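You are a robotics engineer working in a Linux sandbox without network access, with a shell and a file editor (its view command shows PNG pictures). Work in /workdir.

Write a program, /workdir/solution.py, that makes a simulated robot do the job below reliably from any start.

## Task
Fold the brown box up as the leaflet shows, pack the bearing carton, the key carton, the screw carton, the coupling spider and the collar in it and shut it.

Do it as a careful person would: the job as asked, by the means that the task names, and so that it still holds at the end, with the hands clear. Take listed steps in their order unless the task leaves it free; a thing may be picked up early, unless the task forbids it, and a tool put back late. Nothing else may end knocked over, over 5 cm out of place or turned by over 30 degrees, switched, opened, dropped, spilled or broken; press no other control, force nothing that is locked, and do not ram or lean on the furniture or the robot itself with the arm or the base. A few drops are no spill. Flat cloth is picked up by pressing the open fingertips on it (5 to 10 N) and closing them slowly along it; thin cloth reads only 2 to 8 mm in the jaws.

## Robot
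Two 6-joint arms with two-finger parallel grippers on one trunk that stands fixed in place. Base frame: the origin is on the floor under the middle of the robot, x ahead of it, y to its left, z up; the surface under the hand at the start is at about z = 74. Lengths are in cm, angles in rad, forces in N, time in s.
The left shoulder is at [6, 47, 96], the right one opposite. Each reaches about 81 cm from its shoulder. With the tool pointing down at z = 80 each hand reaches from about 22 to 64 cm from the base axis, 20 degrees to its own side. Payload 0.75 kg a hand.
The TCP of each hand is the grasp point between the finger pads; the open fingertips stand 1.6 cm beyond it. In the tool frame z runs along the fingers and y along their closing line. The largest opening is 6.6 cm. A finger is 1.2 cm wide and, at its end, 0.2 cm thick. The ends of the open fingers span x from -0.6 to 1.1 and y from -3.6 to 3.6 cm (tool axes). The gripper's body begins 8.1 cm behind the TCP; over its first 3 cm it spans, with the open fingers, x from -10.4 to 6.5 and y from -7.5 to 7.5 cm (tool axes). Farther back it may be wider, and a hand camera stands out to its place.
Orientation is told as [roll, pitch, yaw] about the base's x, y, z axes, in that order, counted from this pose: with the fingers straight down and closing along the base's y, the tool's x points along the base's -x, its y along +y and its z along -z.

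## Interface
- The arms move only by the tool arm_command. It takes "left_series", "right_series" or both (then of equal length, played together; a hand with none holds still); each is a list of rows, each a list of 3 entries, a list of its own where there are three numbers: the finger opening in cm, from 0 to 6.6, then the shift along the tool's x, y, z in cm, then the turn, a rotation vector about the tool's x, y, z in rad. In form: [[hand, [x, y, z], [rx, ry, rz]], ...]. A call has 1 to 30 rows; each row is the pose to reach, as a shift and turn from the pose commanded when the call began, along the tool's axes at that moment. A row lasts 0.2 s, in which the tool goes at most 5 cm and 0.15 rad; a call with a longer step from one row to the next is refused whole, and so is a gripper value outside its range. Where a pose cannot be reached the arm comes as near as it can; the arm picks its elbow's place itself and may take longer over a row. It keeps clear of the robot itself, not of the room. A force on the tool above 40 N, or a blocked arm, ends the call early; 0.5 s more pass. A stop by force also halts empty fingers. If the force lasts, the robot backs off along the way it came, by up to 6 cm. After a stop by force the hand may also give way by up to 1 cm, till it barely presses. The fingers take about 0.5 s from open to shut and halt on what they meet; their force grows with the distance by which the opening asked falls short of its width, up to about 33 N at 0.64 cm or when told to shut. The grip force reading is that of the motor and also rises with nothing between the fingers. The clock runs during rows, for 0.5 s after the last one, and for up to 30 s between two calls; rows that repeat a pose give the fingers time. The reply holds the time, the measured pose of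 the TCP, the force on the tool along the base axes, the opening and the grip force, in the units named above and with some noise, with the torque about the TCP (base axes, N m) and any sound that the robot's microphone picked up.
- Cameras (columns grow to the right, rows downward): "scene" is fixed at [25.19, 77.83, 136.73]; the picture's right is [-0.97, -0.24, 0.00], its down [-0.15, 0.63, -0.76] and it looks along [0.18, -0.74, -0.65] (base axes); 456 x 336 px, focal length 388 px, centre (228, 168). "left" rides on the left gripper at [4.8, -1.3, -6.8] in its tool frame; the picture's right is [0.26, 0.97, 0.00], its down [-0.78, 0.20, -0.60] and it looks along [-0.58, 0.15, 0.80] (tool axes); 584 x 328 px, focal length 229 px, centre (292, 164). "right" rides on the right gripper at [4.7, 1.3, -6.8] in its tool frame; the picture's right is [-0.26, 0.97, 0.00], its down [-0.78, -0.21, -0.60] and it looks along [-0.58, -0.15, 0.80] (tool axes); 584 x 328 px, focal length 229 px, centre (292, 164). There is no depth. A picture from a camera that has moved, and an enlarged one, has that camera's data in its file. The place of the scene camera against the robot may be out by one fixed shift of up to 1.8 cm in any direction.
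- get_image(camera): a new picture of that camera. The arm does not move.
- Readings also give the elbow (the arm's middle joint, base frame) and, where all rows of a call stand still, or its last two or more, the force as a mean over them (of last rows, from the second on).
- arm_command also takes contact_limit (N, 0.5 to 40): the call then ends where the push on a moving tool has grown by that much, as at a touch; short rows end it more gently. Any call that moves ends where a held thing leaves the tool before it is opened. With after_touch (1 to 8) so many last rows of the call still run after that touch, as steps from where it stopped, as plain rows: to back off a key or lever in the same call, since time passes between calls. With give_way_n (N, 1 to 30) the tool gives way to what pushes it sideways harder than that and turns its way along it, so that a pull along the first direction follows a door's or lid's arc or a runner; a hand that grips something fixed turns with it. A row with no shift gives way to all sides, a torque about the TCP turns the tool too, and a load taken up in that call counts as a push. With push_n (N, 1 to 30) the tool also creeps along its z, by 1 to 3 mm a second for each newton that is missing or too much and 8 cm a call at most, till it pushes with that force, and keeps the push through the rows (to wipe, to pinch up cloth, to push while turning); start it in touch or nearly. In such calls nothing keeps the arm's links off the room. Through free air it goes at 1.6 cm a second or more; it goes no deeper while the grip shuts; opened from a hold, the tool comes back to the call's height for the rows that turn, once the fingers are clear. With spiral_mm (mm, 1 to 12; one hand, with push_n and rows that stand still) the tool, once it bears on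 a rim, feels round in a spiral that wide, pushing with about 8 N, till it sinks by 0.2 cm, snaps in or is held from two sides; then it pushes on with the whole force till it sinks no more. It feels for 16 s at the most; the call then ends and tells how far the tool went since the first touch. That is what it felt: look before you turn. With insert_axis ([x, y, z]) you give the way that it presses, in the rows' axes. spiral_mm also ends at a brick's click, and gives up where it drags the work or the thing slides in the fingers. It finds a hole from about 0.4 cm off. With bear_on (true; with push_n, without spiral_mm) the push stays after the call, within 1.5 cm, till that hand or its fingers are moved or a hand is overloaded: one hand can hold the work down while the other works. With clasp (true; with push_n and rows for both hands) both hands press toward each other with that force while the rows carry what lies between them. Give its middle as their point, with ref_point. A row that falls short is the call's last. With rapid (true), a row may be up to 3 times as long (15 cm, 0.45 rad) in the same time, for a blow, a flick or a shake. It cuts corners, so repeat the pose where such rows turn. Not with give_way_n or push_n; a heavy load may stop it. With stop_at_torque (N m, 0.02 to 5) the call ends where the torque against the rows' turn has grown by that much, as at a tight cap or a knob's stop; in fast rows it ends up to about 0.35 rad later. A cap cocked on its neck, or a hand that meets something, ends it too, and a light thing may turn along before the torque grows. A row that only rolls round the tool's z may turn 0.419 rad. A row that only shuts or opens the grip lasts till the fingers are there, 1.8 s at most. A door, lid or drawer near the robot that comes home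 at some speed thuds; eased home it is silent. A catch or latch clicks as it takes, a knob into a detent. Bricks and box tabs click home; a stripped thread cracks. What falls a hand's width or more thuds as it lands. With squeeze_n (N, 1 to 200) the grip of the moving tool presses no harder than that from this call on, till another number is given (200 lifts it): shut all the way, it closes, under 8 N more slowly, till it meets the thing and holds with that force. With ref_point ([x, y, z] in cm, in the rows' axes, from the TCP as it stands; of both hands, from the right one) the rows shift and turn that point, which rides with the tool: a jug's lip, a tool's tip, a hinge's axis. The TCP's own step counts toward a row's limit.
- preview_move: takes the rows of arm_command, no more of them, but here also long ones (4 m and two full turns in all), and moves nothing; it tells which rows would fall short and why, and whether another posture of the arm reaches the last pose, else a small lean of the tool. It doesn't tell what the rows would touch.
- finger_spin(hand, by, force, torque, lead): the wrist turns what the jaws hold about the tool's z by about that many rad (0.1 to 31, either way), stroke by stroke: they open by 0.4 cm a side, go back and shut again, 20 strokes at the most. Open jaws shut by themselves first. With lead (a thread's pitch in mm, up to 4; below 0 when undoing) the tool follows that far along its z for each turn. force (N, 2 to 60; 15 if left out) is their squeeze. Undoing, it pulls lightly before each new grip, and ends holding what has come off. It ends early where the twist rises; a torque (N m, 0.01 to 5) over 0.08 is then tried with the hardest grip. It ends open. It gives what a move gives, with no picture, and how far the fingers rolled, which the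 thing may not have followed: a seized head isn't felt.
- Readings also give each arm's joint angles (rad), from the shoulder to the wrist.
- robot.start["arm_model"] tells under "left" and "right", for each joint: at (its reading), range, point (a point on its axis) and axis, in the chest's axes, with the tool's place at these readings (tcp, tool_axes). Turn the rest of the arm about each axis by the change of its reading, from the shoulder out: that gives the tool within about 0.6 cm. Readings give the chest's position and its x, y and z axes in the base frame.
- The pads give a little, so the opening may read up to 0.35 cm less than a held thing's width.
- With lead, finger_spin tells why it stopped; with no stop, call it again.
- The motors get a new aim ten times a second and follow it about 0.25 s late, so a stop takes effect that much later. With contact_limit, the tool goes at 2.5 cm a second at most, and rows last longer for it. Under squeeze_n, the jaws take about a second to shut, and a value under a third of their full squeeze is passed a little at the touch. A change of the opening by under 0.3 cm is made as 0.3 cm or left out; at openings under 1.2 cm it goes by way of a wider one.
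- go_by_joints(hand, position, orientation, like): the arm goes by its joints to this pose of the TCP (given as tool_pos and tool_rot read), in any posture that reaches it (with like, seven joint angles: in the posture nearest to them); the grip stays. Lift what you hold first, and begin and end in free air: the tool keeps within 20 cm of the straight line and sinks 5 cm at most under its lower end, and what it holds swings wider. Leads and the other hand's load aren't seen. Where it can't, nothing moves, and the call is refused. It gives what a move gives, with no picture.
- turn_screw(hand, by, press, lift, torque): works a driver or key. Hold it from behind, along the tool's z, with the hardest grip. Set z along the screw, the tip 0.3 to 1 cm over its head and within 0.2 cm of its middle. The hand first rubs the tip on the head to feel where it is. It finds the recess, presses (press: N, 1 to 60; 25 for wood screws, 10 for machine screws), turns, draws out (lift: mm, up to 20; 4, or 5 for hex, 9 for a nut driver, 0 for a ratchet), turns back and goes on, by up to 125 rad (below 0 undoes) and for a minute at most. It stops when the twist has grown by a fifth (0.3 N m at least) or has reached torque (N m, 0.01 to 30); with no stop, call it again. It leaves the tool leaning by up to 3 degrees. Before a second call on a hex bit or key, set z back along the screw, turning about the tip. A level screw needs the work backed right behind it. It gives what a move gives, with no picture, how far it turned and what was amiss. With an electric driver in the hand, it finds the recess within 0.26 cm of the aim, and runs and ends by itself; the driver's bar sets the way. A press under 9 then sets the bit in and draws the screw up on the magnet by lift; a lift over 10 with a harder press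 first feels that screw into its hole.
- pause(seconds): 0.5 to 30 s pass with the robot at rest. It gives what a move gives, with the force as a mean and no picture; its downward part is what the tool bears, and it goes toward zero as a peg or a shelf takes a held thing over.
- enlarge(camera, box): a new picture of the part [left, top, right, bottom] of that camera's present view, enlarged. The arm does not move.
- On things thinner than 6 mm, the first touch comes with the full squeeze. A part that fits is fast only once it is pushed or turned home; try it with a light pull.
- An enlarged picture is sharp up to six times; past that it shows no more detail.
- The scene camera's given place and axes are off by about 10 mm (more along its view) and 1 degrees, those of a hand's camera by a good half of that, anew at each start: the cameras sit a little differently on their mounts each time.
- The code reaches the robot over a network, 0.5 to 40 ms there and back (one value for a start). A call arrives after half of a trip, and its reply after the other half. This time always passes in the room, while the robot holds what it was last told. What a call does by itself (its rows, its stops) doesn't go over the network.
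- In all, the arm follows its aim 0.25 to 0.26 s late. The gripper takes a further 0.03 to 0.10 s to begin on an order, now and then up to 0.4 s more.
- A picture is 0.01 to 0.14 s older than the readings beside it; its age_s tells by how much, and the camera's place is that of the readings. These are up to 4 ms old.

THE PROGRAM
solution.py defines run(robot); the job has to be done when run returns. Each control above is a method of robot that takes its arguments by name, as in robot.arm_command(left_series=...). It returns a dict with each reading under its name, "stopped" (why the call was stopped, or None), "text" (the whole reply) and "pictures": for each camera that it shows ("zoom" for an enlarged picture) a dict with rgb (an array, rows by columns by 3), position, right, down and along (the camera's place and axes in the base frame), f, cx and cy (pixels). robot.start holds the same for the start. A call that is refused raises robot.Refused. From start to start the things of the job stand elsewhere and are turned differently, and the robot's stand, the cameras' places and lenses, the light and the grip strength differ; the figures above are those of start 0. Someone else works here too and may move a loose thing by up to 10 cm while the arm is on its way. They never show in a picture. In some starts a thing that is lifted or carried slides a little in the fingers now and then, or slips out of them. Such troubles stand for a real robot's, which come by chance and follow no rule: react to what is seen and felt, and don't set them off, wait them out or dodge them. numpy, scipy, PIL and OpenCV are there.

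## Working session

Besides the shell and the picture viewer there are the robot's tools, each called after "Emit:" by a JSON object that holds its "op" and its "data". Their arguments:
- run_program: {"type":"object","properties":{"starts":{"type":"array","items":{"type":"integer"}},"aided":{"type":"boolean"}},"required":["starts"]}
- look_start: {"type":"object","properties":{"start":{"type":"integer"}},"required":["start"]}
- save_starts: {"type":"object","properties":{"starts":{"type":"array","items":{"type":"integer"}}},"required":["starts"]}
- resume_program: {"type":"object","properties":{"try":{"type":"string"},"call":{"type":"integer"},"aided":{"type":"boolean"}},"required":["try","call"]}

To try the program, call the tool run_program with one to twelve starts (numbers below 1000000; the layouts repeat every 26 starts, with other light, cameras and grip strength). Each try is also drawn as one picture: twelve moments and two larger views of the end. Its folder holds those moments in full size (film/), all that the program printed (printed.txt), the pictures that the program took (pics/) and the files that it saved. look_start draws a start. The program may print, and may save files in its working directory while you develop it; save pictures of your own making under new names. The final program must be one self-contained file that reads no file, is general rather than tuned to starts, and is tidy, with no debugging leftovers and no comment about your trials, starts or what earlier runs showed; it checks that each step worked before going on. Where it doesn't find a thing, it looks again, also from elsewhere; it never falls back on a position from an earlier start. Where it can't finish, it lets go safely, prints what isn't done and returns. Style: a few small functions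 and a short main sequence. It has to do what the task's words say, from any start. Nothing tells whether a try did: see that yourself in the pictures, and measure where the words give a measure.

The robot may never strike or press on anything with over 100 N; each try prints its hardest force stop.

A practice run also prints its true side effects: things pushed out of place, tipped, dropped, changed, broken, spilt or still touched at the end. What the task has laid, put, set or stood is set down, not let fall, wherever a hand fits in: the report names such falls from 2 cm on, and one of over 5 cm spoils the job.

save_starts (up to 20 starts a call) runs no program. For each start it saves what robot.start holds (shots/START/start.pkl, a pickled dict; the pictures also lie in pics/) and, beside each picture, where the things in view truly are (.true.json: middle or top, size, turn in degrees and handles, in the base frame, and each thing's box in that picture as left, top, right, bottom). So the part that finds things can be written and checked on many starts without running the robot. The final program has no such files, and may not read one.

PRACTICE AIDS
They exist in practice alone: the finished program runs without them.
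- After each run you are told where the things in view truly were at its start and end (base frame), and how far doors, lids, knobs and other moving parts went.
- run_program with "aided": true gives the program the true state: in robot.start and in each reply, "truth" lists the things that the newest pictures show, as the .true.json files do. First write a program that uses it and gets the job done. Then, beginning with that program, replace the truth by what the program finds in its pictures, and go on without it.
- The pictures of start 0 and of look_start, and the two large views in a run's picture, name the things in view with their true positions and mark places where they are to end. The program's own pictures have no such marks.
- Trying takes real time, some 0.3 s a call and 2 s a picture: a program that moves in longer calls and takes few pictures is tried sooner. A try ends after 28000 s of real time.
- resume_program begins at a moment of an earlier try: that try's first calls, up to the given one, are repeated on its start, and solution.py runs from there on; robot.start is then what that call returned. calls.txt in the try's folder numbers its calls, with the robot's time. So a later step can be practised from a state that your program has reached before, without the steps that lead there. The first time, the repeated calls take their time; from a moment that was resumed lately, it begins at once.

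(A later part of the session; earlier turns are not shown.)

View /workdir/view/fin.png

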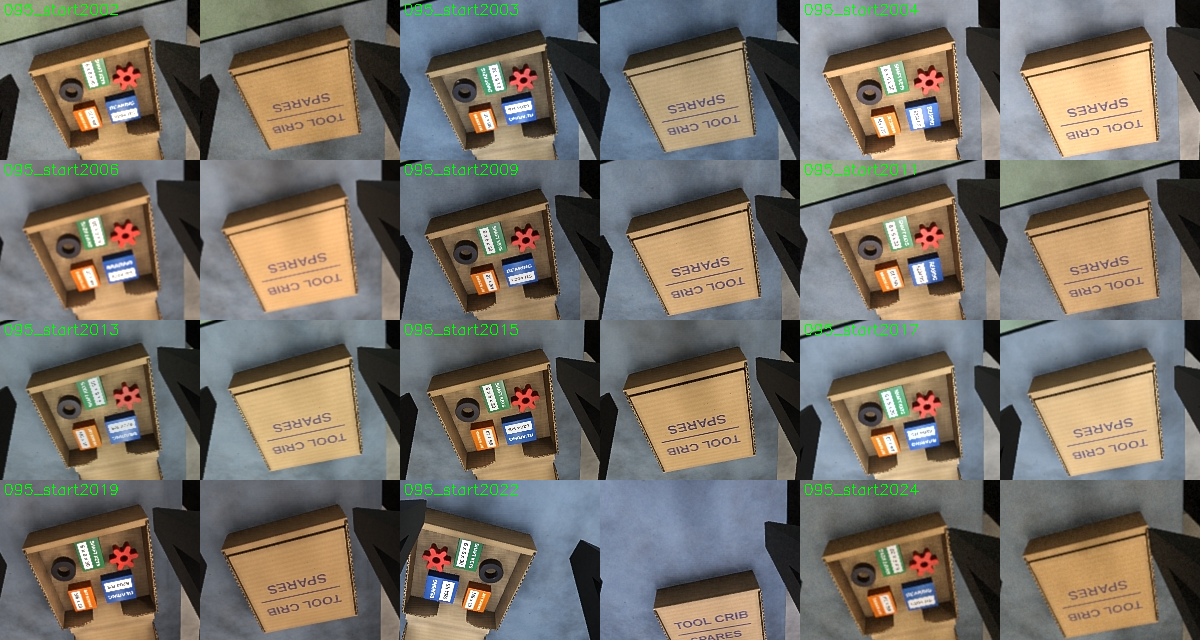

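View /workdir/runs/095_start2015/film.png

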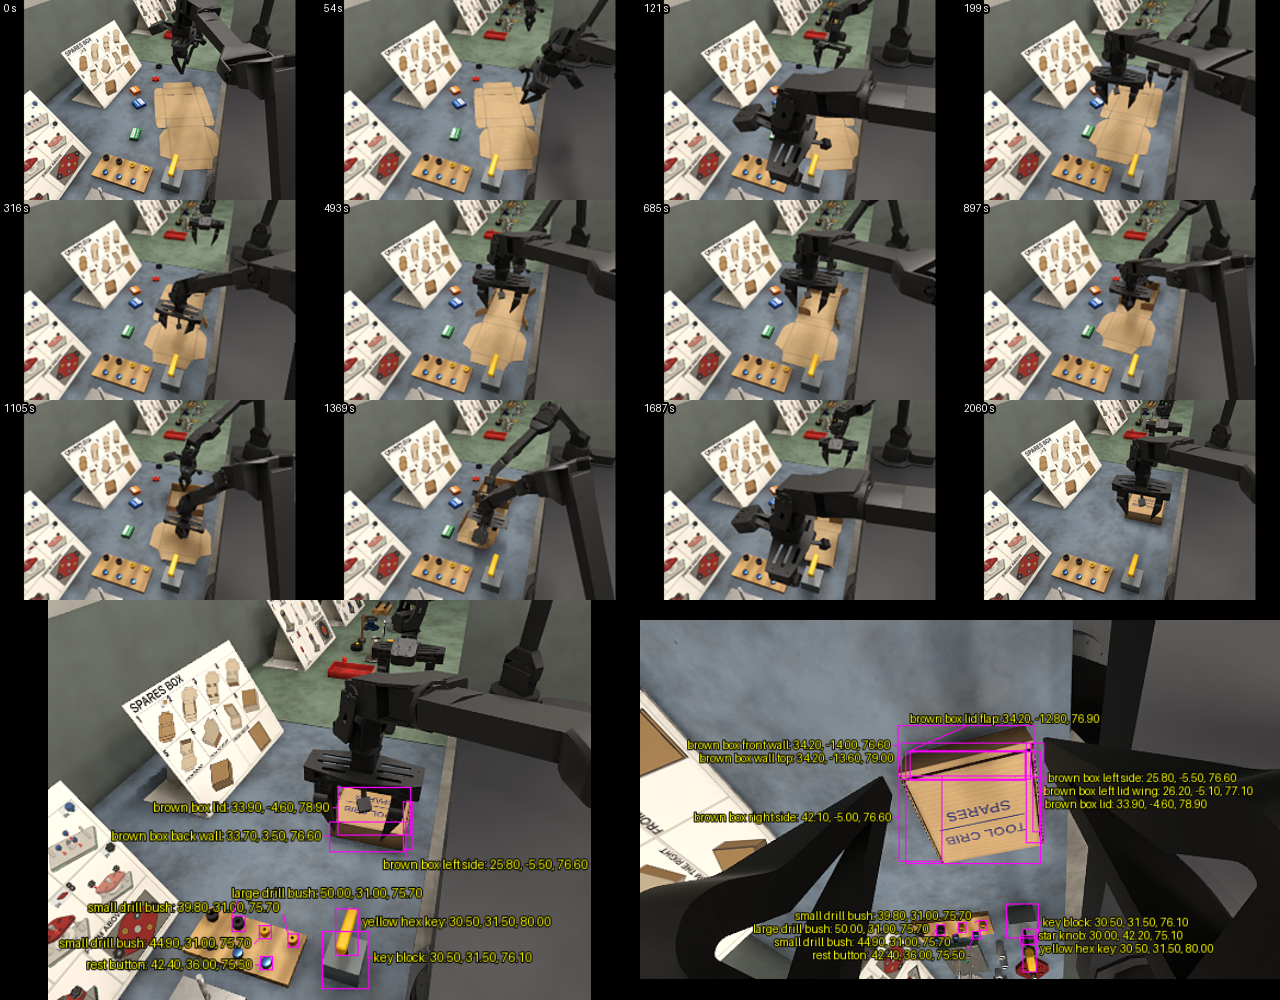

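```bash
cd /workdir && sed -n 1,620p solution.py
```

```text
"""Folds a roll-end mailer from its flat blank, packs five parts in it and shuts it.

Lengths are in cm and forces in N. Joint angles are in rad; folds and leans are in degrees.
"""
import re
from collections import namedtuple
from contextlib import suppress
from functools import partial
from itertools import product

import cv2
import numpy as np
from scipy import ndimage
from scipy.optimize import least_squares
from scipy.spatial import cKDTree
from scipy.spatial.transform import Rotation
from scipy.stats import qmc

TABLE = 74.0
OPEN = 6.6
UP = np.array([0.0, 0.0, 1.0])
NO_PUSH = np.zeros(3)


class Failed(Exception):
    """A step did not work."""


class Blocked(Failed):
    """A move was stopped or cannot be reached."""


def sin(degrees):
    return np.sin(np.radians(degrees))


def cos(degrees):
    return np.cos(np.radians(degrees))


def bearing(vector):
    return np.degrees(np.arctan2(vector[1], vector[0]))


def unit(vector):
    return np.asarray(vector, float) / np.linalg.norm(vector)


def turn(vector):
    return cv2.Rodrigues(np.asarray(vector, float))[0]


def turn_vector(matrix):
    return Rotation.from_matrix(matrix).as_rotvec()


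def about_y(angle):
    return turn([0, angle, 0])


def about_z(angle):
    return turn([0, 0, angle])


# ---------------------------------------------------------------------------------------- arms

UPPER_ARM, ELBOW_BEND, FOREARM, HAND = 30.585, 0.196, 30.0, 19.97
FINGERTIP = np.array([0.35, 0.0, 1.6])
JOINT_MIN = np.array([-3.05, -1.81, 0.27, -2.95, 0.1, -3.0])
JOINT_MAX = np.array([3.05, 1.19, 3.1, 2.95, 2.1, 3.0])
JOINT_SAG = np.array([0, 18.5, 8.7, 0, 0, 0]) / 1000
JOINT_FRICTION = np.array([3, 10.5, 6.5, 2, 2, 4.5]) / 1000
JOINT_STIFFNESS = np.array([130, 200, 210, 45, 100, 30]) * 100.0

# The point between the fingertips, the tool's axes, the opening and the force to exert.
Pose = namedtuple('Pose', 'tip axes width push', defaults=[NO_PUSH])


def shifted(pose, shift):
    return Pose(pose.tip + shift, pose.axes, pose.width)


def lowest(pose):
    """The height of the lowest corner of the fingertips."""
    return pose.tip[2] - np.abs(pose.axes[2, :2]) @ [0.45, pose.width / 2]


def camera_frame(picture):
    axes = np.c_[picture['right'], picture['down'], picture['along']]
    return np.array(picture['position']), Rotation.from_matrix(axes).as_matrix()


class Arm:
    """Kinematics of one arm, its calibration and what it was last told."""

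    def __init__(self, name, reading):
        self.name = name
        self.side = 1 if name == 'left' else -1
        self.shoulder = np.array([6.0, 47.0 * self.side, 96.0])
        self.offsets = np.zeros(6)
        self.mount = np.zeros(6)
        self.trim = 0.0
        self.laden = False
        self.card_shade = np.array([165, 0.47, 0.06])
        self.read(reading)
        self.take_stock()
        (tcp, axes), (eye, camera) = self.reported, camera_frame(reading['pictures'][name])
        self.seat = axes.T @ (eye - tcp), axes.T @ camera

    def read(self, reading):
        self.posture = list(reading[self.name + '_joint angles'])
        self.width = reading[self.name + '_width']
        self.grip = reading[self.name + '_finger_force']
        self.force = np.array(reading[self.name + '_ft_force'])
        self.torque = np.array(reading[self.name + '_wrist_torque'])
        axes = Rotation.from_euler('xyz', reading[self.name + '_tool_rot']).as_matrix()
        tcp, axes = np.array(reading[self.name + '_tool_pos']), axes * [-1, 1, -1]
        self.reported = tcp, axes
        self.encoders = self.joints(Pose(tcp + axes @ FINGERTIP, axes, self.width))

    def take_stock(self):
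        """Goes on from the measured pose, as the robot does at the start and after a stop."""
        self.told = self.reported
        self.aim = self.pose()
        self.slack = np.zeros(6)

    def chain(self, q):
        """The TCP, the tool's axes, and a point and an axis for each joint."""
        waist = about_z(q[0])
        fore = waist @ about_y(q[1] + q[2])
        rolled = fore @ about_z(q[3])
        axes = rolled @ about_y(q[4]) @ about_z(q[5])
        elbow = self.shoulder + UPPER_ARM * (waist @ about_y(q[1] + ELBOW_BEND))[:, 2]
        wrist = elbow + FOREARM * fore[:, 2]
        points = np.array([self.shoulder, self.shoulder, elbow, wrist, wrist, wrist])
        lines = np.array([UP, waist[:, 1], waist[:, 1], fore[:, 2], rolled[:, 1], axes[:, 2]])
        return wrist + HAND * axes[:, 2], axes, points, lines

    def pose_at(self, q, width):
        tcp, axes = self.chain(q)[:2]
        return Pose(tcp + axes @ FINGERTIP, axes, width)

    def pose(self):
        return shifted(self.pose_at(self.encoders + self.offsets, self.width), -self.trim * UP)

    def joints(self, pose):
        wrist = pose.tip - pose.axes @ (FINGERTIP + HAND * UP) - self.shoulder
        span = (wrist @ wrist - UPPER_ARM ** 2 - FOREARM ** 2) / (2 * UPPER_ARM * FOREARM)
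        elbow = np.arccos(np.clip(span, -1, 1))
        lift = (np.arctan2(np.hypot(*wrist[:2]), wrist[2])
                - np.arctan2(FOREARM * np.sin(elbow), UPPER_ARM + FOREARM * np.cos(elbow)))
        waist = np.arctan2(wrist[1], wrist[0])
        rest = (about_z(waist) @ about_y(lift + elbow)).T @ pose.axes
        return np.array([waist, lift - ELBOW_BEND, elbow + ELBOW_BEND,
                         np.arctan2(rest[1, 2], rest[0, 2]), np.arccos(np.clip(rest[2, 2], -1, 1)),
                         np.arctan2(rest[2, 1], -rest[2, 0])])

    def reaches(self, pose, margin=0.0):
        q = self.joints(pose) - self.offsets
        bent = q[2] + min(self.offsets[2], 0) > JOINT_MIN[2] + np.sqrt(margin)
        return bent and (q > JOINT_MIN + margin).all() and (q < JOINT_MAX - margin).all()

    def straight(self, poses, step, swing):
        """Small steps along straight lines through the poses."""
        steps, a = [], self.aim
        for b in poses:
            twist = turn_vector(a.axes.T @ b.axes)
            count = int(max(np.linalg.norm(b.tip - a.tip) / step, np.linalg.norm(twist) / swing,
                            np.linalg.norm(b.push - a.push) / 4)) + 1
            for t in np.arange(1, count + 1) / count:
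                steps.append(Pose(a.tip + t * (b.tip - a.tip), a.axes @ turn(t * twist),
                                  a.width + t * (b.width - a.width), a.push + t * (b.push - a.push)))
            a = b
        return steps

    def by_joints(self, pose):
        """Small steps to the pose along a straight line of the joint angles."""
        a, b = self.joints(self.aim), self.joints(pose)
        count = int(max(np.abs(b - a).max() / 0.1, np.linalg.norm(pose.tip - self.aim.tip) / 3)) + 1
        return [self.pose_at(a + t * (b - a), pose.width) for t in np.arange(1, count + 1) / count]

    def orders(self, steps):
        """What to tell the robot for these steps, allowing for offsets, friction and give."""
        orders, (tcp, axes), before = [], self.told, self.joints(self.aim)
        for pose in steps:
            q = self.joints(pose)
            self.slack = np.clip(self.slack + (q - before) / 0.004, -1, 1)
            points, lines = self.chain(q)[2:]
            give = np.cross(lines, pose.tip - points) @ pose.push / JOINT_STIFFNESS
            goal = self.chain(q - self.offsets - JOINT_SAG + JOINT_FRICTION * self.slack + give)
            goal = goal[0] + self.trim * UP, goal[1]
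            shift, twist = goal[0] - tcp, turn_vector(axes.T @ goal[1])
            count = int(max(np.linalg.norm(shift) / 4.9, np.linalg.norm(twist) / 0.148)) + 1
            orders += [(tcp + t * shift, axes @ turn(t * twist), float(np.clip(pose.width, 0, OPEN)))
                       for t in np.arange(1, count + 1) / count]
            tcp, axes, before, self.aim = goal[0], goal[1], q, pose
        return orders

    def rows(self, orders):
        tcp, axes = self.told
        self.told = orders[-1][:2]
        return [[width, (axes.T @ (p - tcp)).tolist(), turn_vector(axes.T @ r).tolist()]
                for p, r, width in orders]


class Rig:
    """Both arms, moved by poses of their fingertips."""

    def __init__(self, robot):
        self.robot = robot
        self.arms = [Arm(name, robot.start) for name in ('left', 'right')]
        self.clicks = 0

    def ends(self, box):
        """The arm on the side of the lid, and the one on the side of the front wall."""
        return self.arms[::box.lid_side]

    def take(self, reading):
        for arm in self.arms:
            arm.read(reading)
        self.clicks += reading['text'].partition('heard:')[2].count('click')

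    def play(self, paths, wait=1, **options):
        orders = {arm: arm.orders(steps) for arm, steps in paths.items()}
        count, done = max(map(len, orders.values())) + wait, 0
        for series in orders.values():
            series += series[-1:] * (count - len(series))
        while done < count:
            rows = {arm.name + '_series': arm.rows(series[done:done + 30])
                    for arm, series in orders.items()}
            reply = self.robot.arm_command(**rows, **options)
            self.take(reply)
            let_slip = re.search(r'row (\d+).*left the tool', reply['text'])
            if let_slip and len(paths) == 1 and not any(arm.laden for arm in paths):
                arm, = paths
                done += max(int(let_slip[1]) - 1, 1)
                arm.told = orders[arm][done - 1][:2]
                self.restate(arm)
            elif reply['stopped'] or 'out of reach' in reply['text']:
                for arm in paths:
                    arm.take_stock()
                raise Blocked(reply['stopped'] or 'a pose was out of reach')
            else:
                done += 30

    def move(self, arm, *poses, step=2.0, swing=0.08, **options):
        """Takes one hand through the poses along straight lines."""
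        steps = arm.straight(poses, step, swing)
        if not all(map(arm.reaches, poses)):
            raise Blocked(f'the {arm.name} hand cannot reach that far')
        self.play({arm: steps}, **options)

    def travel(self, goals):
        """Takes the hands through free air."""
        if not all(arm.reaches(pose) for arm, pose in goals.items()):
            raise Blocked('a hand cannot reach that far')
        self.play({arm: arm.by_joints(pose) for arm, pose in goals.items()}, wait=4)

    def restate(self, arm):
        """Tells the present pose outright, since the robot's sum of many small rows drifts."""
        tcp, axes = arm.told
        angles = Rotation.from_matrix(axes * [-1, 1, -1]).as_euler('xyz')
        self.take(self.robot.go_by_joints(hand=arm.name, position=tcp.tolist(),
                                          orientation=angles.tolist(), like=arm.posture))

    def rise(self, arm, height):
        """Lifts the fingertips to at least this height above the table."""
        missing = TABLE + height - arm.aim.tip[2]
        if missing > 0.5:
            self.move(arm, shifted(arm.aim, missing * UP), step=3.0)

    def hover(self, arm, pose, height=9.0):
        """Brings the hand over a pose, at this height above the table."""
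        self.rise(arm, height)
        self.travel({arm: shifted(pose, (TABLE + height - pose.tip[2]) * UP)})
        self.restate(arm)

    def land(self, arm, pose):
        """Sets a fingertip down gently and learns from the touch how high the hand truly is."""
        self.move(arm, shifted(pose, 1.2 * UP), wait=0)
        self.move(arm, shifted(pose, 0), pose._replace(push=-8 * UP), step=0.41)
        arm.trim += np.clip(lowest(arm.pose()) - lowest(pose), -0.5, 0.5)


# ----------------------------------------------------------------------------------------- box

CARD = 0.3
Panel = namedtuple('Panel', 'parent pivot axis outline')


def both_halves(half):
    return half + [(-u, v) for u, v in half[::-1]]


def cutting_plan():
    """The flat blank. u runs away from the robot, v from the floor's middle toward the lid."""
    plan = {
        'floor': Panel(None, (0, 0), (0, 0), both_halves([(8.18, -8.65), (8.18, 8.65)])),
        'front wall': Panel('floor', (0, -8.65), (-1, 0), both_halves([(8.3, -13.46), (8.3, -8.65)])),
        'wall top': Panel('front wall', (0, -13.46), (-1, 0),
                          both_halves([(7.93, -14.12), (7.93, -13.46)])),
        'inner wall': Panel('wall top', (0, -14.12), (-1, 0), both_halves(
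            [(2.72, -18.5), (2.95, -18.8), (6, -18.8), (6.27, -18.5), (7.56, -18.5), (7.93, -14.12)])),
        'back wall': Panel('floor', (0, 8.65), (1, 0), both_halves([(8.18, 8.65), (8.18, 13.45)])),
        'lid': Panel('back wall', (0, 13.45), (1, 0), both_halves([(7.82, 13.45), (7.82, 29.75)])),
        'flap': Panel('lid', (0, 29.75), (1, 0), both_halves([(7.3, 29.75), (6.1, 33.72)])),
    }
    paired = {
        'side': ('floor', (8.15, 0), (0, -1), [(8.15, -8.32), (13, -8.32), (13, 8.32), (8.15, 8.32)]),
        'front ear': ('{} side', (0, -8.32), (-1, 0),
                      [(8.54, -8.32), (8.54, -14.13), (11.8, -14.13), (12.8, -12.13), (12.8, -8.32)]),
        'back ear': ('{} side', (0, 8.32), (1, 0),
                     [(12.8, 8.32), (12.8, 11.88), (11.8, 13.85), (8.55, 13.85), (8.55, 8.32)]),
        'wing': ('lid', (7.7, 0), (0, -1), [(7.7, 14.08), (8.6, 14.3), (9.25, 14.7), (10.18, 15.66),
                                            (10.97, 16.9), (11.8, 18.47), (11.8, 27.55), (7.7, 29.1)]),
    }
    for where, s in (('far', 1), ('near', -1)):
        for name, (parent, pivot, axis, outline) in paired.items():
            plan[f'{where} {name}'] = Panel(
                parent.format(where), (s * pivot[0], pivot[1]), (axis[0], s * axis[1]),
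                [(s * u, v) for u, v in outline[::s]])
    return plan


PANELS = cutting_plan()


class Box:
    """Where the box lies and how far each panel is folded.

    The lid may point to either side; v is mirrored with it, so one plan serves for both.
    """

    def __init__(self, place, lid_side):
        self.place = np.array(place, float)
        self.lid_side = lid_side
        self.folds = dict.fromkeys(PANELS, 0.0)
        self.doubted_place = np.full(3, np.inf)

    def copy(self):
        other = Box(self.place, self.lid_side)
        other.folds.update(self.folds)
        return other

    @property
    def axes(self):
        return about_z(np.radians(self.place[2])) * [1, self.lid_side, 1]

    def to_base(self, points):
        return np.asarray(points, float) @ self.axes.T + [*self.place[:2], TABLE]

    def from_base(self, points):
        return (points - self.to_base([0, 0, 0])) @ self.axes

    def pose(self, tip, fingers, camera, width, push=NO_PUSH):
        """A pose given in the box's axes: where the fingers point, and the camera's side."""
        z = self.axes @ unit(fingers)
        y = unit(np.cross(z, self.axes @ camera))
        return Pose(self.to_base(tip), np.c_[np.cross(y, z), y, z], width, self.axes @ push)

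    def panel_frames(self):
        """For each panel, the turn and the shift that take it from the plan to the box's axes."""
        frames = {None: (np.eye(3), CARD / 2 * UP)}
        for name, panel in PANELS.items():
            (axes, shift), pivot = frames[panel.parent], np.array([*panel.pivot, 0])
            folded = axes @ turn(np.radians(self.folds[name]) * np.array([*panel.axis, 0]))
            frames[name] = folded, shift + (axes - folded) @ pivot
        return frames

    def hinges(self):
        """A point and the direction of each panel's hinge, in the base frame."""
        frames, pivots, lines = self.panel_frames(), [], []
        for name, panel in PANELS.items():
            axes, shift = frames[name]
            pivots.append(axes @ [*panel.pivot, 0] + shift)
            lines.append(self.axes @ axes @ [*panel.axis, 0])
        return self.to_base(pivots), self.lid_side * np.array(lines)

    def folded(self, flat):
        """Takes points of the plan, listed by panel, to the box's axes."""
        frames = self.panel_frames()
        return np.vstack([flat[name] @ frames[name][0].T + frames[name][1] for name in PANELS])


# --------------------------------------------------------------------------------------- sight

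STAND_FRONT, STAND_TOP, TABLE_FRONT = 19.0, 83.3, 28.0
FINGER = np.array([(x, y, z) for z, xs, ys in (
    (1.6, (-0.1, 0.8), (0, 0.15)), (-3.4, (-2.2, 1.7), (0.35, 2.3)),
    (-4.9, (-2.7, 2.7), (0.45, 2.6)), (-8.1, (-1.9, 1.9), (0.6, 2.6))) for x in xs for y in ys])


def edge_points(spacing, along=0.0, outward=0.0, off_face=0.0):
    """Points on the edges of both faces of each panel, nudged by the given amounts."""
    flat = {}
    for name, panel in PANELS.items():
        corners, rim = np.array([(*corner, 0) for corner in panel.outline]), []
        for a, b in zip(corners, np.roll(corners, -1, 0)):
            nudge = along * unit(b - a) + outward * np.cross(unit(b - a), UP)
            rim += list(np.linspace(a, b, int(np.linalg.norm(b - a) / spacing) + 1, False) + nudge)
        flat[name] = np.vstack([rim + face * (CARD / 2 + off_face) * UP for face in (1, -1)])
    return flat


def carried_by(name, hinge):
    return name is not None and (name == hinge or carried_by(PANELS[name].parent, hinge))


CORNERS = edge_points(3.0)
CORNER_SPLITS = np.cumsum([len(points) for points in CORNERS.values()])[:-1]
EDGES = [edge_points(0.2, *nudge) for nudge in 0.01 * np.eye(4, 3, -1)]
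MOVES_WITH = np.repeat([[carried_by(name, hinge) for hinge in PANELS] for name in PANELS],
                       [len(points) for points in EDGES[0].values()], 0)


def grown(mask, pixels):
    """The mask widened, or narrowed, by so many pixels."""
    disc = cv2.getStructuringElement(cv2.MORPH_ELLIPSE, (2 * abs(pixels) + 1,) * 2)
    return (cv2.dilate if pixels > 0 else cv2.erode)(mask.astype(np.uint8), disc) > 0


def filled(shape, clouds):
    """A mask of the convex hulls of these clouds of pixels."""
    mask = np.zeros(shape, np.uint8)
    for cloud in clouds:
        cv2.fillConvexPoly(mask, cv2.convexHull((16 * cloud).astype(np.int32)), 1, shift=4)
    return mask > 0


def halved(image):
    return cv2.resize(np.float32(image), None, fx=0.5, fy=0.5, interpolation=cv2.INTER_AREA)


def sample(image, pixels, outside=0):
    return ndimage.map_coordinates(image, pixels.T[::-1], order=0, cval=outside)


class View:
    """A picture from a hand's camera, sorted into card, background and hidden parts."""

    def __init__(self, arm, picture):
        eye, camera = camera_frame(picture)
        axes = camera @ arm.seat[1].T
        self.encoders = arm.joints(Pose(eye + axes @ (FINGERTIP - arm.seat[0]), axes, arm.width))
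        self.arm, self.opening, self.shape = arm, arm.width, picture['rgb'].shape[:2]
        self.focal, self.centre = picture['f'], np.array([picture['cx'], picture['cy']]) - 0.5
        self.grid = np.indices(self.shape).transpose(1, 2, 0)[..., ::-1]
        self.locate(arm.offsets, arm.mount)
        self.measure_colours(picture['rgb'])
        fingers = filled(self.shape, self.finger_pixels())
        self.fingers = grown(grown(grown(fingers, 22) & (self.light < 0.5), -2), 5)
        behind_stand = self.on_level(self.grid, STAND_TOP)[..., 0] < STAND_FRONT
        self.hidden = self.fingers | behind_stand | grown(grown(self.light < 0.2, -3), 6)
        self.card = ((self.warmth > -0.17) & (self.warmth < 0.45) & ~self.hidden
                     & (np.abs(self.green - 0.12 * self.warmth) < 0.06))
        self.ground = (self.warmth < -0.33) & (self.light > 0.25) & ~self.hidden
        self.votes = halved(1.0 * self.card - self.ground)
        self.shade = halved(self.card * np.clip((0.72 - self.light) / 0.15, -1, 1))
        self.edges, self.normals = self.trace_edges()

    def locate(self, offsets, mount):
        self.tcp, self.hand = self.arm.chain(self.encoders + offsets)[:2]
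        self.eye = self.tcp + self.hand @ (self.arm.seat[0] + mount[:3])
        self.axes = self.hand @ turn(mount[3:]) @ self.arm.seat[1]

    def pixels(self, points):
        seen = (points - self.eye) @ self.axes
        return seen[..., :2] / np.maximum(seen[..., 2:], 0.5) * self.focal + self.centre

    def finger_pixels(self):
        corners = FINGER + [0, self.opening / 2, 0]
        return self.pixels(self.tcp + np.array([corners, corners * [1, -1, 1]]) @ self.hand.T)

    def on_level(self, pixels, height):
        rays = np.insert((pixels - self.centre) / self.focal, 2, 1, -1) @ self.axes.T
        return self.eye + rays * (height - self.eye[2]) / np.minimum(rays[..., 2:], -0.01)

    def measure_colours(self, rgb):
        """Brightness and two shades of colour, all against the lit card.

        The grey mat, which never glares, tells roughly how the card looks to this camera.
        """
        self.rgb = cv2.GaussianBlur(rgb.astype(np.float32), (0, 0), 0.8)
        red, green, blue = np.moveaxis(np.log(self.rgb + 8), 2, 0)
        light, warmth, green = self.rgb.mean(2), red - blue, green - (red + blue) / 2
        shades, shade = np.dstack([light, warmth, green]), self.arm.card_shade
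        glaring = self.rgb[..., 0] > 248
        mat = (light > 75) & (light < 210) & (warmth < shade[1] - 0.3) & (np.abs(green) < 0.06)
        mat &= self.on_level(self.grid, TABLE)[..., 0] > TABLE_FRONT
        if mat.mean() > 0.05:
            shade = np.median(shades[mat], 0) * [1.32, 1, 1] + [0, 0.59, 0.06]
        card = (light > 90) & (np.abs(shades - shade)[..., 1:] < [0.17, 0.07]).all(2) & ~glaring
        if card.mean() > 0.03:
            shade = np.median(shades[card], 0)
        shades[glaring & (light > 205) & (warmth > 0.1), 1:] = shade[1:]
        self.light, self.arm.card_shade = light / shade[0], shade
        self.warmth, self.green = np.moveaxis(shades - shade, 2, 0)[1:]

    def trace_edges(self):
        """Points where the card borders on the background, and the outward directions there."""
        warm = self.warmth > -0.27
        border = warm & grown(~warm, 1) & grown(self.card, 2) & grown(self.ground, 3) & ~self.hidden
        points = np.argwhere(border[3:-3, 3:-3])[:, ::-1] + 3.0
        smooth = cv2.GaussianBlur(self.warmth, (0, 0), 1.2)
        normals = -np.stack([sample(np.gradient(smooth, axis=axis), points) for axis in (1, 0)], 1)
        normals /= np.linalg.norm(normals, axis=1, keepdims=True) + 1e-9
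        steps = np.arange(-2.5, 3.6, 0.5)
        across = points[:, None] + steps[:, None] * normals[:, None]
        tint = self.rgb[..., 0] - np.exp(self.arm.card_shade[1] - 0.3) * self.rgb[..., 2]
        fall = np.maximum(-np.diff(ndimage.map_coordinates(tint, across.T[::-1], order=1).T), 1e-3) ** 2
        return points + (fall @ steps[1:] / fall.sum(1))[:, None] * normals, normals

    def agreement(self, corners, upright=()):
        """How well a box with these corners covers card, and its upright panels shaded card."""
        pixels = dict(zip(PANELS, np.split(self.pixels(corners) / 2 - 0.25, CORNER_SPLITS)))
        return (self.votes[filled(self.votes.shape, pixels.values())].sum()
                + self.shade[filled(self.shade.shape, map(pixels.get, upright))].sum())

    def outline(self, box, edges):
        """The numbers, pixels and outward directions of the edge points on the box's outline."""
        points, along, outward, off_face = edges
        sight = points - self.eye
        facing = [((nudged - points) * sight).sum(1) > 0 for nudged in (outward, off_face)]
        hidden = sample(self.hidden, self.pixels(points), True)
        kept = np.flatnonzero((facing[0] != facing[1]) & ~hidden)
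        pixels = self.pixels(points[kept])
        normals = (self.pixels(along[kept]) - pixels)[:, ::-1] * [1, -1]
        away = self.pixels((outward + off_face - points)[kept]) - pixels
        normals *= np.sign((normals * away).sum(1, keepdims=True))
        normals /= np.linalg.norm(normals, axis=1, keepdims=True) + 1e-12
        corners = self.pixels(box.to_base(box.folded(CORNERS)))
        body = filled(self.shape, np.split(corners, CORNER_SPLITS))
        free = ~sample(body, pixels + 2 * normals) & ~sample(body, pixels + 4 * normals)
        return kept[free], pixels[free], normals[free]

    def match(self, box, edges, scale):
        """Pairs seen edges with the outline: the points' numbers, the misses and their weights."""
        numbers, pixels, normals = self.outline(box, edges)
        drawn, seen = np.c_[pixels, 2 * scale * normals], np.c_[self.edges, 2 * scale * self.normals]
        distance, nearest = cKDTree(seen).query(drawn, distance_upper_bound=4 * scale)
        self.found, self.expected = (distance < 2.2).sum(), len(distance)
        near = np.isfinite(distance)
        numbers, self.targets, self.across = numbers[near], self.edges[nearest[near]], normals[near]
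        self.marks = box.from_base(edges[0][numbers])
        self.weights = 1 / (1 + (distance[near] / (1.5 * scale)) ** 2)
        return numbers, ((self.targets - pixels[near]) * self.across).sum(1)

    def slopes(self, points):
        """How far the matched points move across the outline for each cm that they move."""
        return np.stack([((self.pixels(points + step) - self.pixels(points)) * self.across).sum(1) * 100
                         for step in 0.01 * np.eye(3)], 1)


def fit(box, views, loose=(), scales=(10, 10, 6, 6, 4, 4, 2, 2, 1, 1, 1), place_play=(3, 3, 10),
        camera_play=(0.05, 0.002)):
    """Fits the box's place, its folds and the cameras to the edges; returns the share found."""
    play = np.r_[place_play, [20 if name in loose else 0.3 for name in PANELS],
                 np.tile(np.repeat(camera_play, 3), len(views))]
    moved, first = np.zeros(len(play)), 3 + len(PANELS)
    for scale in scales:
        edges, (pivots, hinges) = [box.to_base(box.folded(flat)) for flat in EDGES], box.hinges()
        system, wanted = np.diag(play ** -2.0), -moved / play ** 2
        for i, view in enumerate(views):
            numbers, misses = view.match(box, edges, scale)
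            points = edges[0][numbers]
            slopes, rows = view.slopes(points), np.zeros((len(points), len(play)))
            rows[:, :3] = np.c_[slopes[:, :2], np.radians(np.cross(points - pivots[0], slopes)[:, 2])]
            rows[:, 3:first] = MOVES_WITH[numbers] * np.radians(
                np.cross(points, slopes) @ hinges.T + slopes @ np.cross(pivots, hinges).T)
            rows[:, first + 6 * i:][:, :6] = -np.c_[slopes, np.cross(points - view.eye, slopes)]
            weighted = rows.T * view.weights ** 2 / (6 * scale)
            system, wanted = system + weighted @ rows, wanted + weighted @ misses
        step = np.linalg.solve(system, wanted)
        moved += step
        box.place += step[:3]
        box.folds = dict(zip(PANELS, list(box.folds.values()) + step[3:first]))
        for view, change in zip(views, step[first:].reshape(-1, 6)):
            view.eye, view.axes = view.eye + change[:3], turn(change[3:]) @ view.axes
    return sum(view.found for view in views) / max(sum(view.expected for view in views), 100)


def search(box, views, places):
    """Puts the box at the best of these places, given with the lid's side."""
    corners = box.folded(CORNERS)

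    def score(place):
        return sum(view.agreement(Box(place[:3], place[3]).to_base(corners)) for view in views)

    *box.place[:], box.lid_side = max(places, key=score)


def recognise(box, views, loose):
    """Refines the expected place and folds, trying the loose panels at all angles."""
    def score(folds):
        other = box.copy()
        other.folds.update(folds)
        corners = other.to_base(other.folded(CORNERS))
        ears = [name for name in folds if name.endswith(' ear')]
        upright = ears + [PANELS[name].parent for name in ears]
        return (sum(view.agreement(corners, upright) for view in views)
                - 0.3 * sum(abs(fold - box.folds[name]) for name, fold in folds.items()))

    def angles(name):
        return box.folds[name], *range(-56 if name.endswith(' ear') else 0, 97, 8)

    for _ in range(2):
        for names in [loose] if len(loose) < 3 else zip(loose):
            choices = (dict(zip(names, folds)) for folds in product(*map(angles, names)))
            box.folds.update(max(choices, key=score))
        fit(box, views, (), (10, 10, 6, 4, 2, 1))
    return fit(box, views, loose, (4, 4, 3, 2, 2, 1, 1, 1))


# ------------------------------------------------------------------------------------- looking

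def looking(arm, point, heading, distance, tilt=0.0, roll=0.0):
    """A pose whose camera sees the point beyond the open fingers, facing along the heading."""
    axes = Rotation.from_euler('xyz', [roll, tilt, heading], degrees=True).as_matrix() * [-1, 1, -1]
    sight = [4.4, -1.3 * arm.side, -8.4] + distance * np.array([-0.33, 0.09 * arm.side, 0.94])
    return Pose(point - axes @ sight, axes, OPEN)
```

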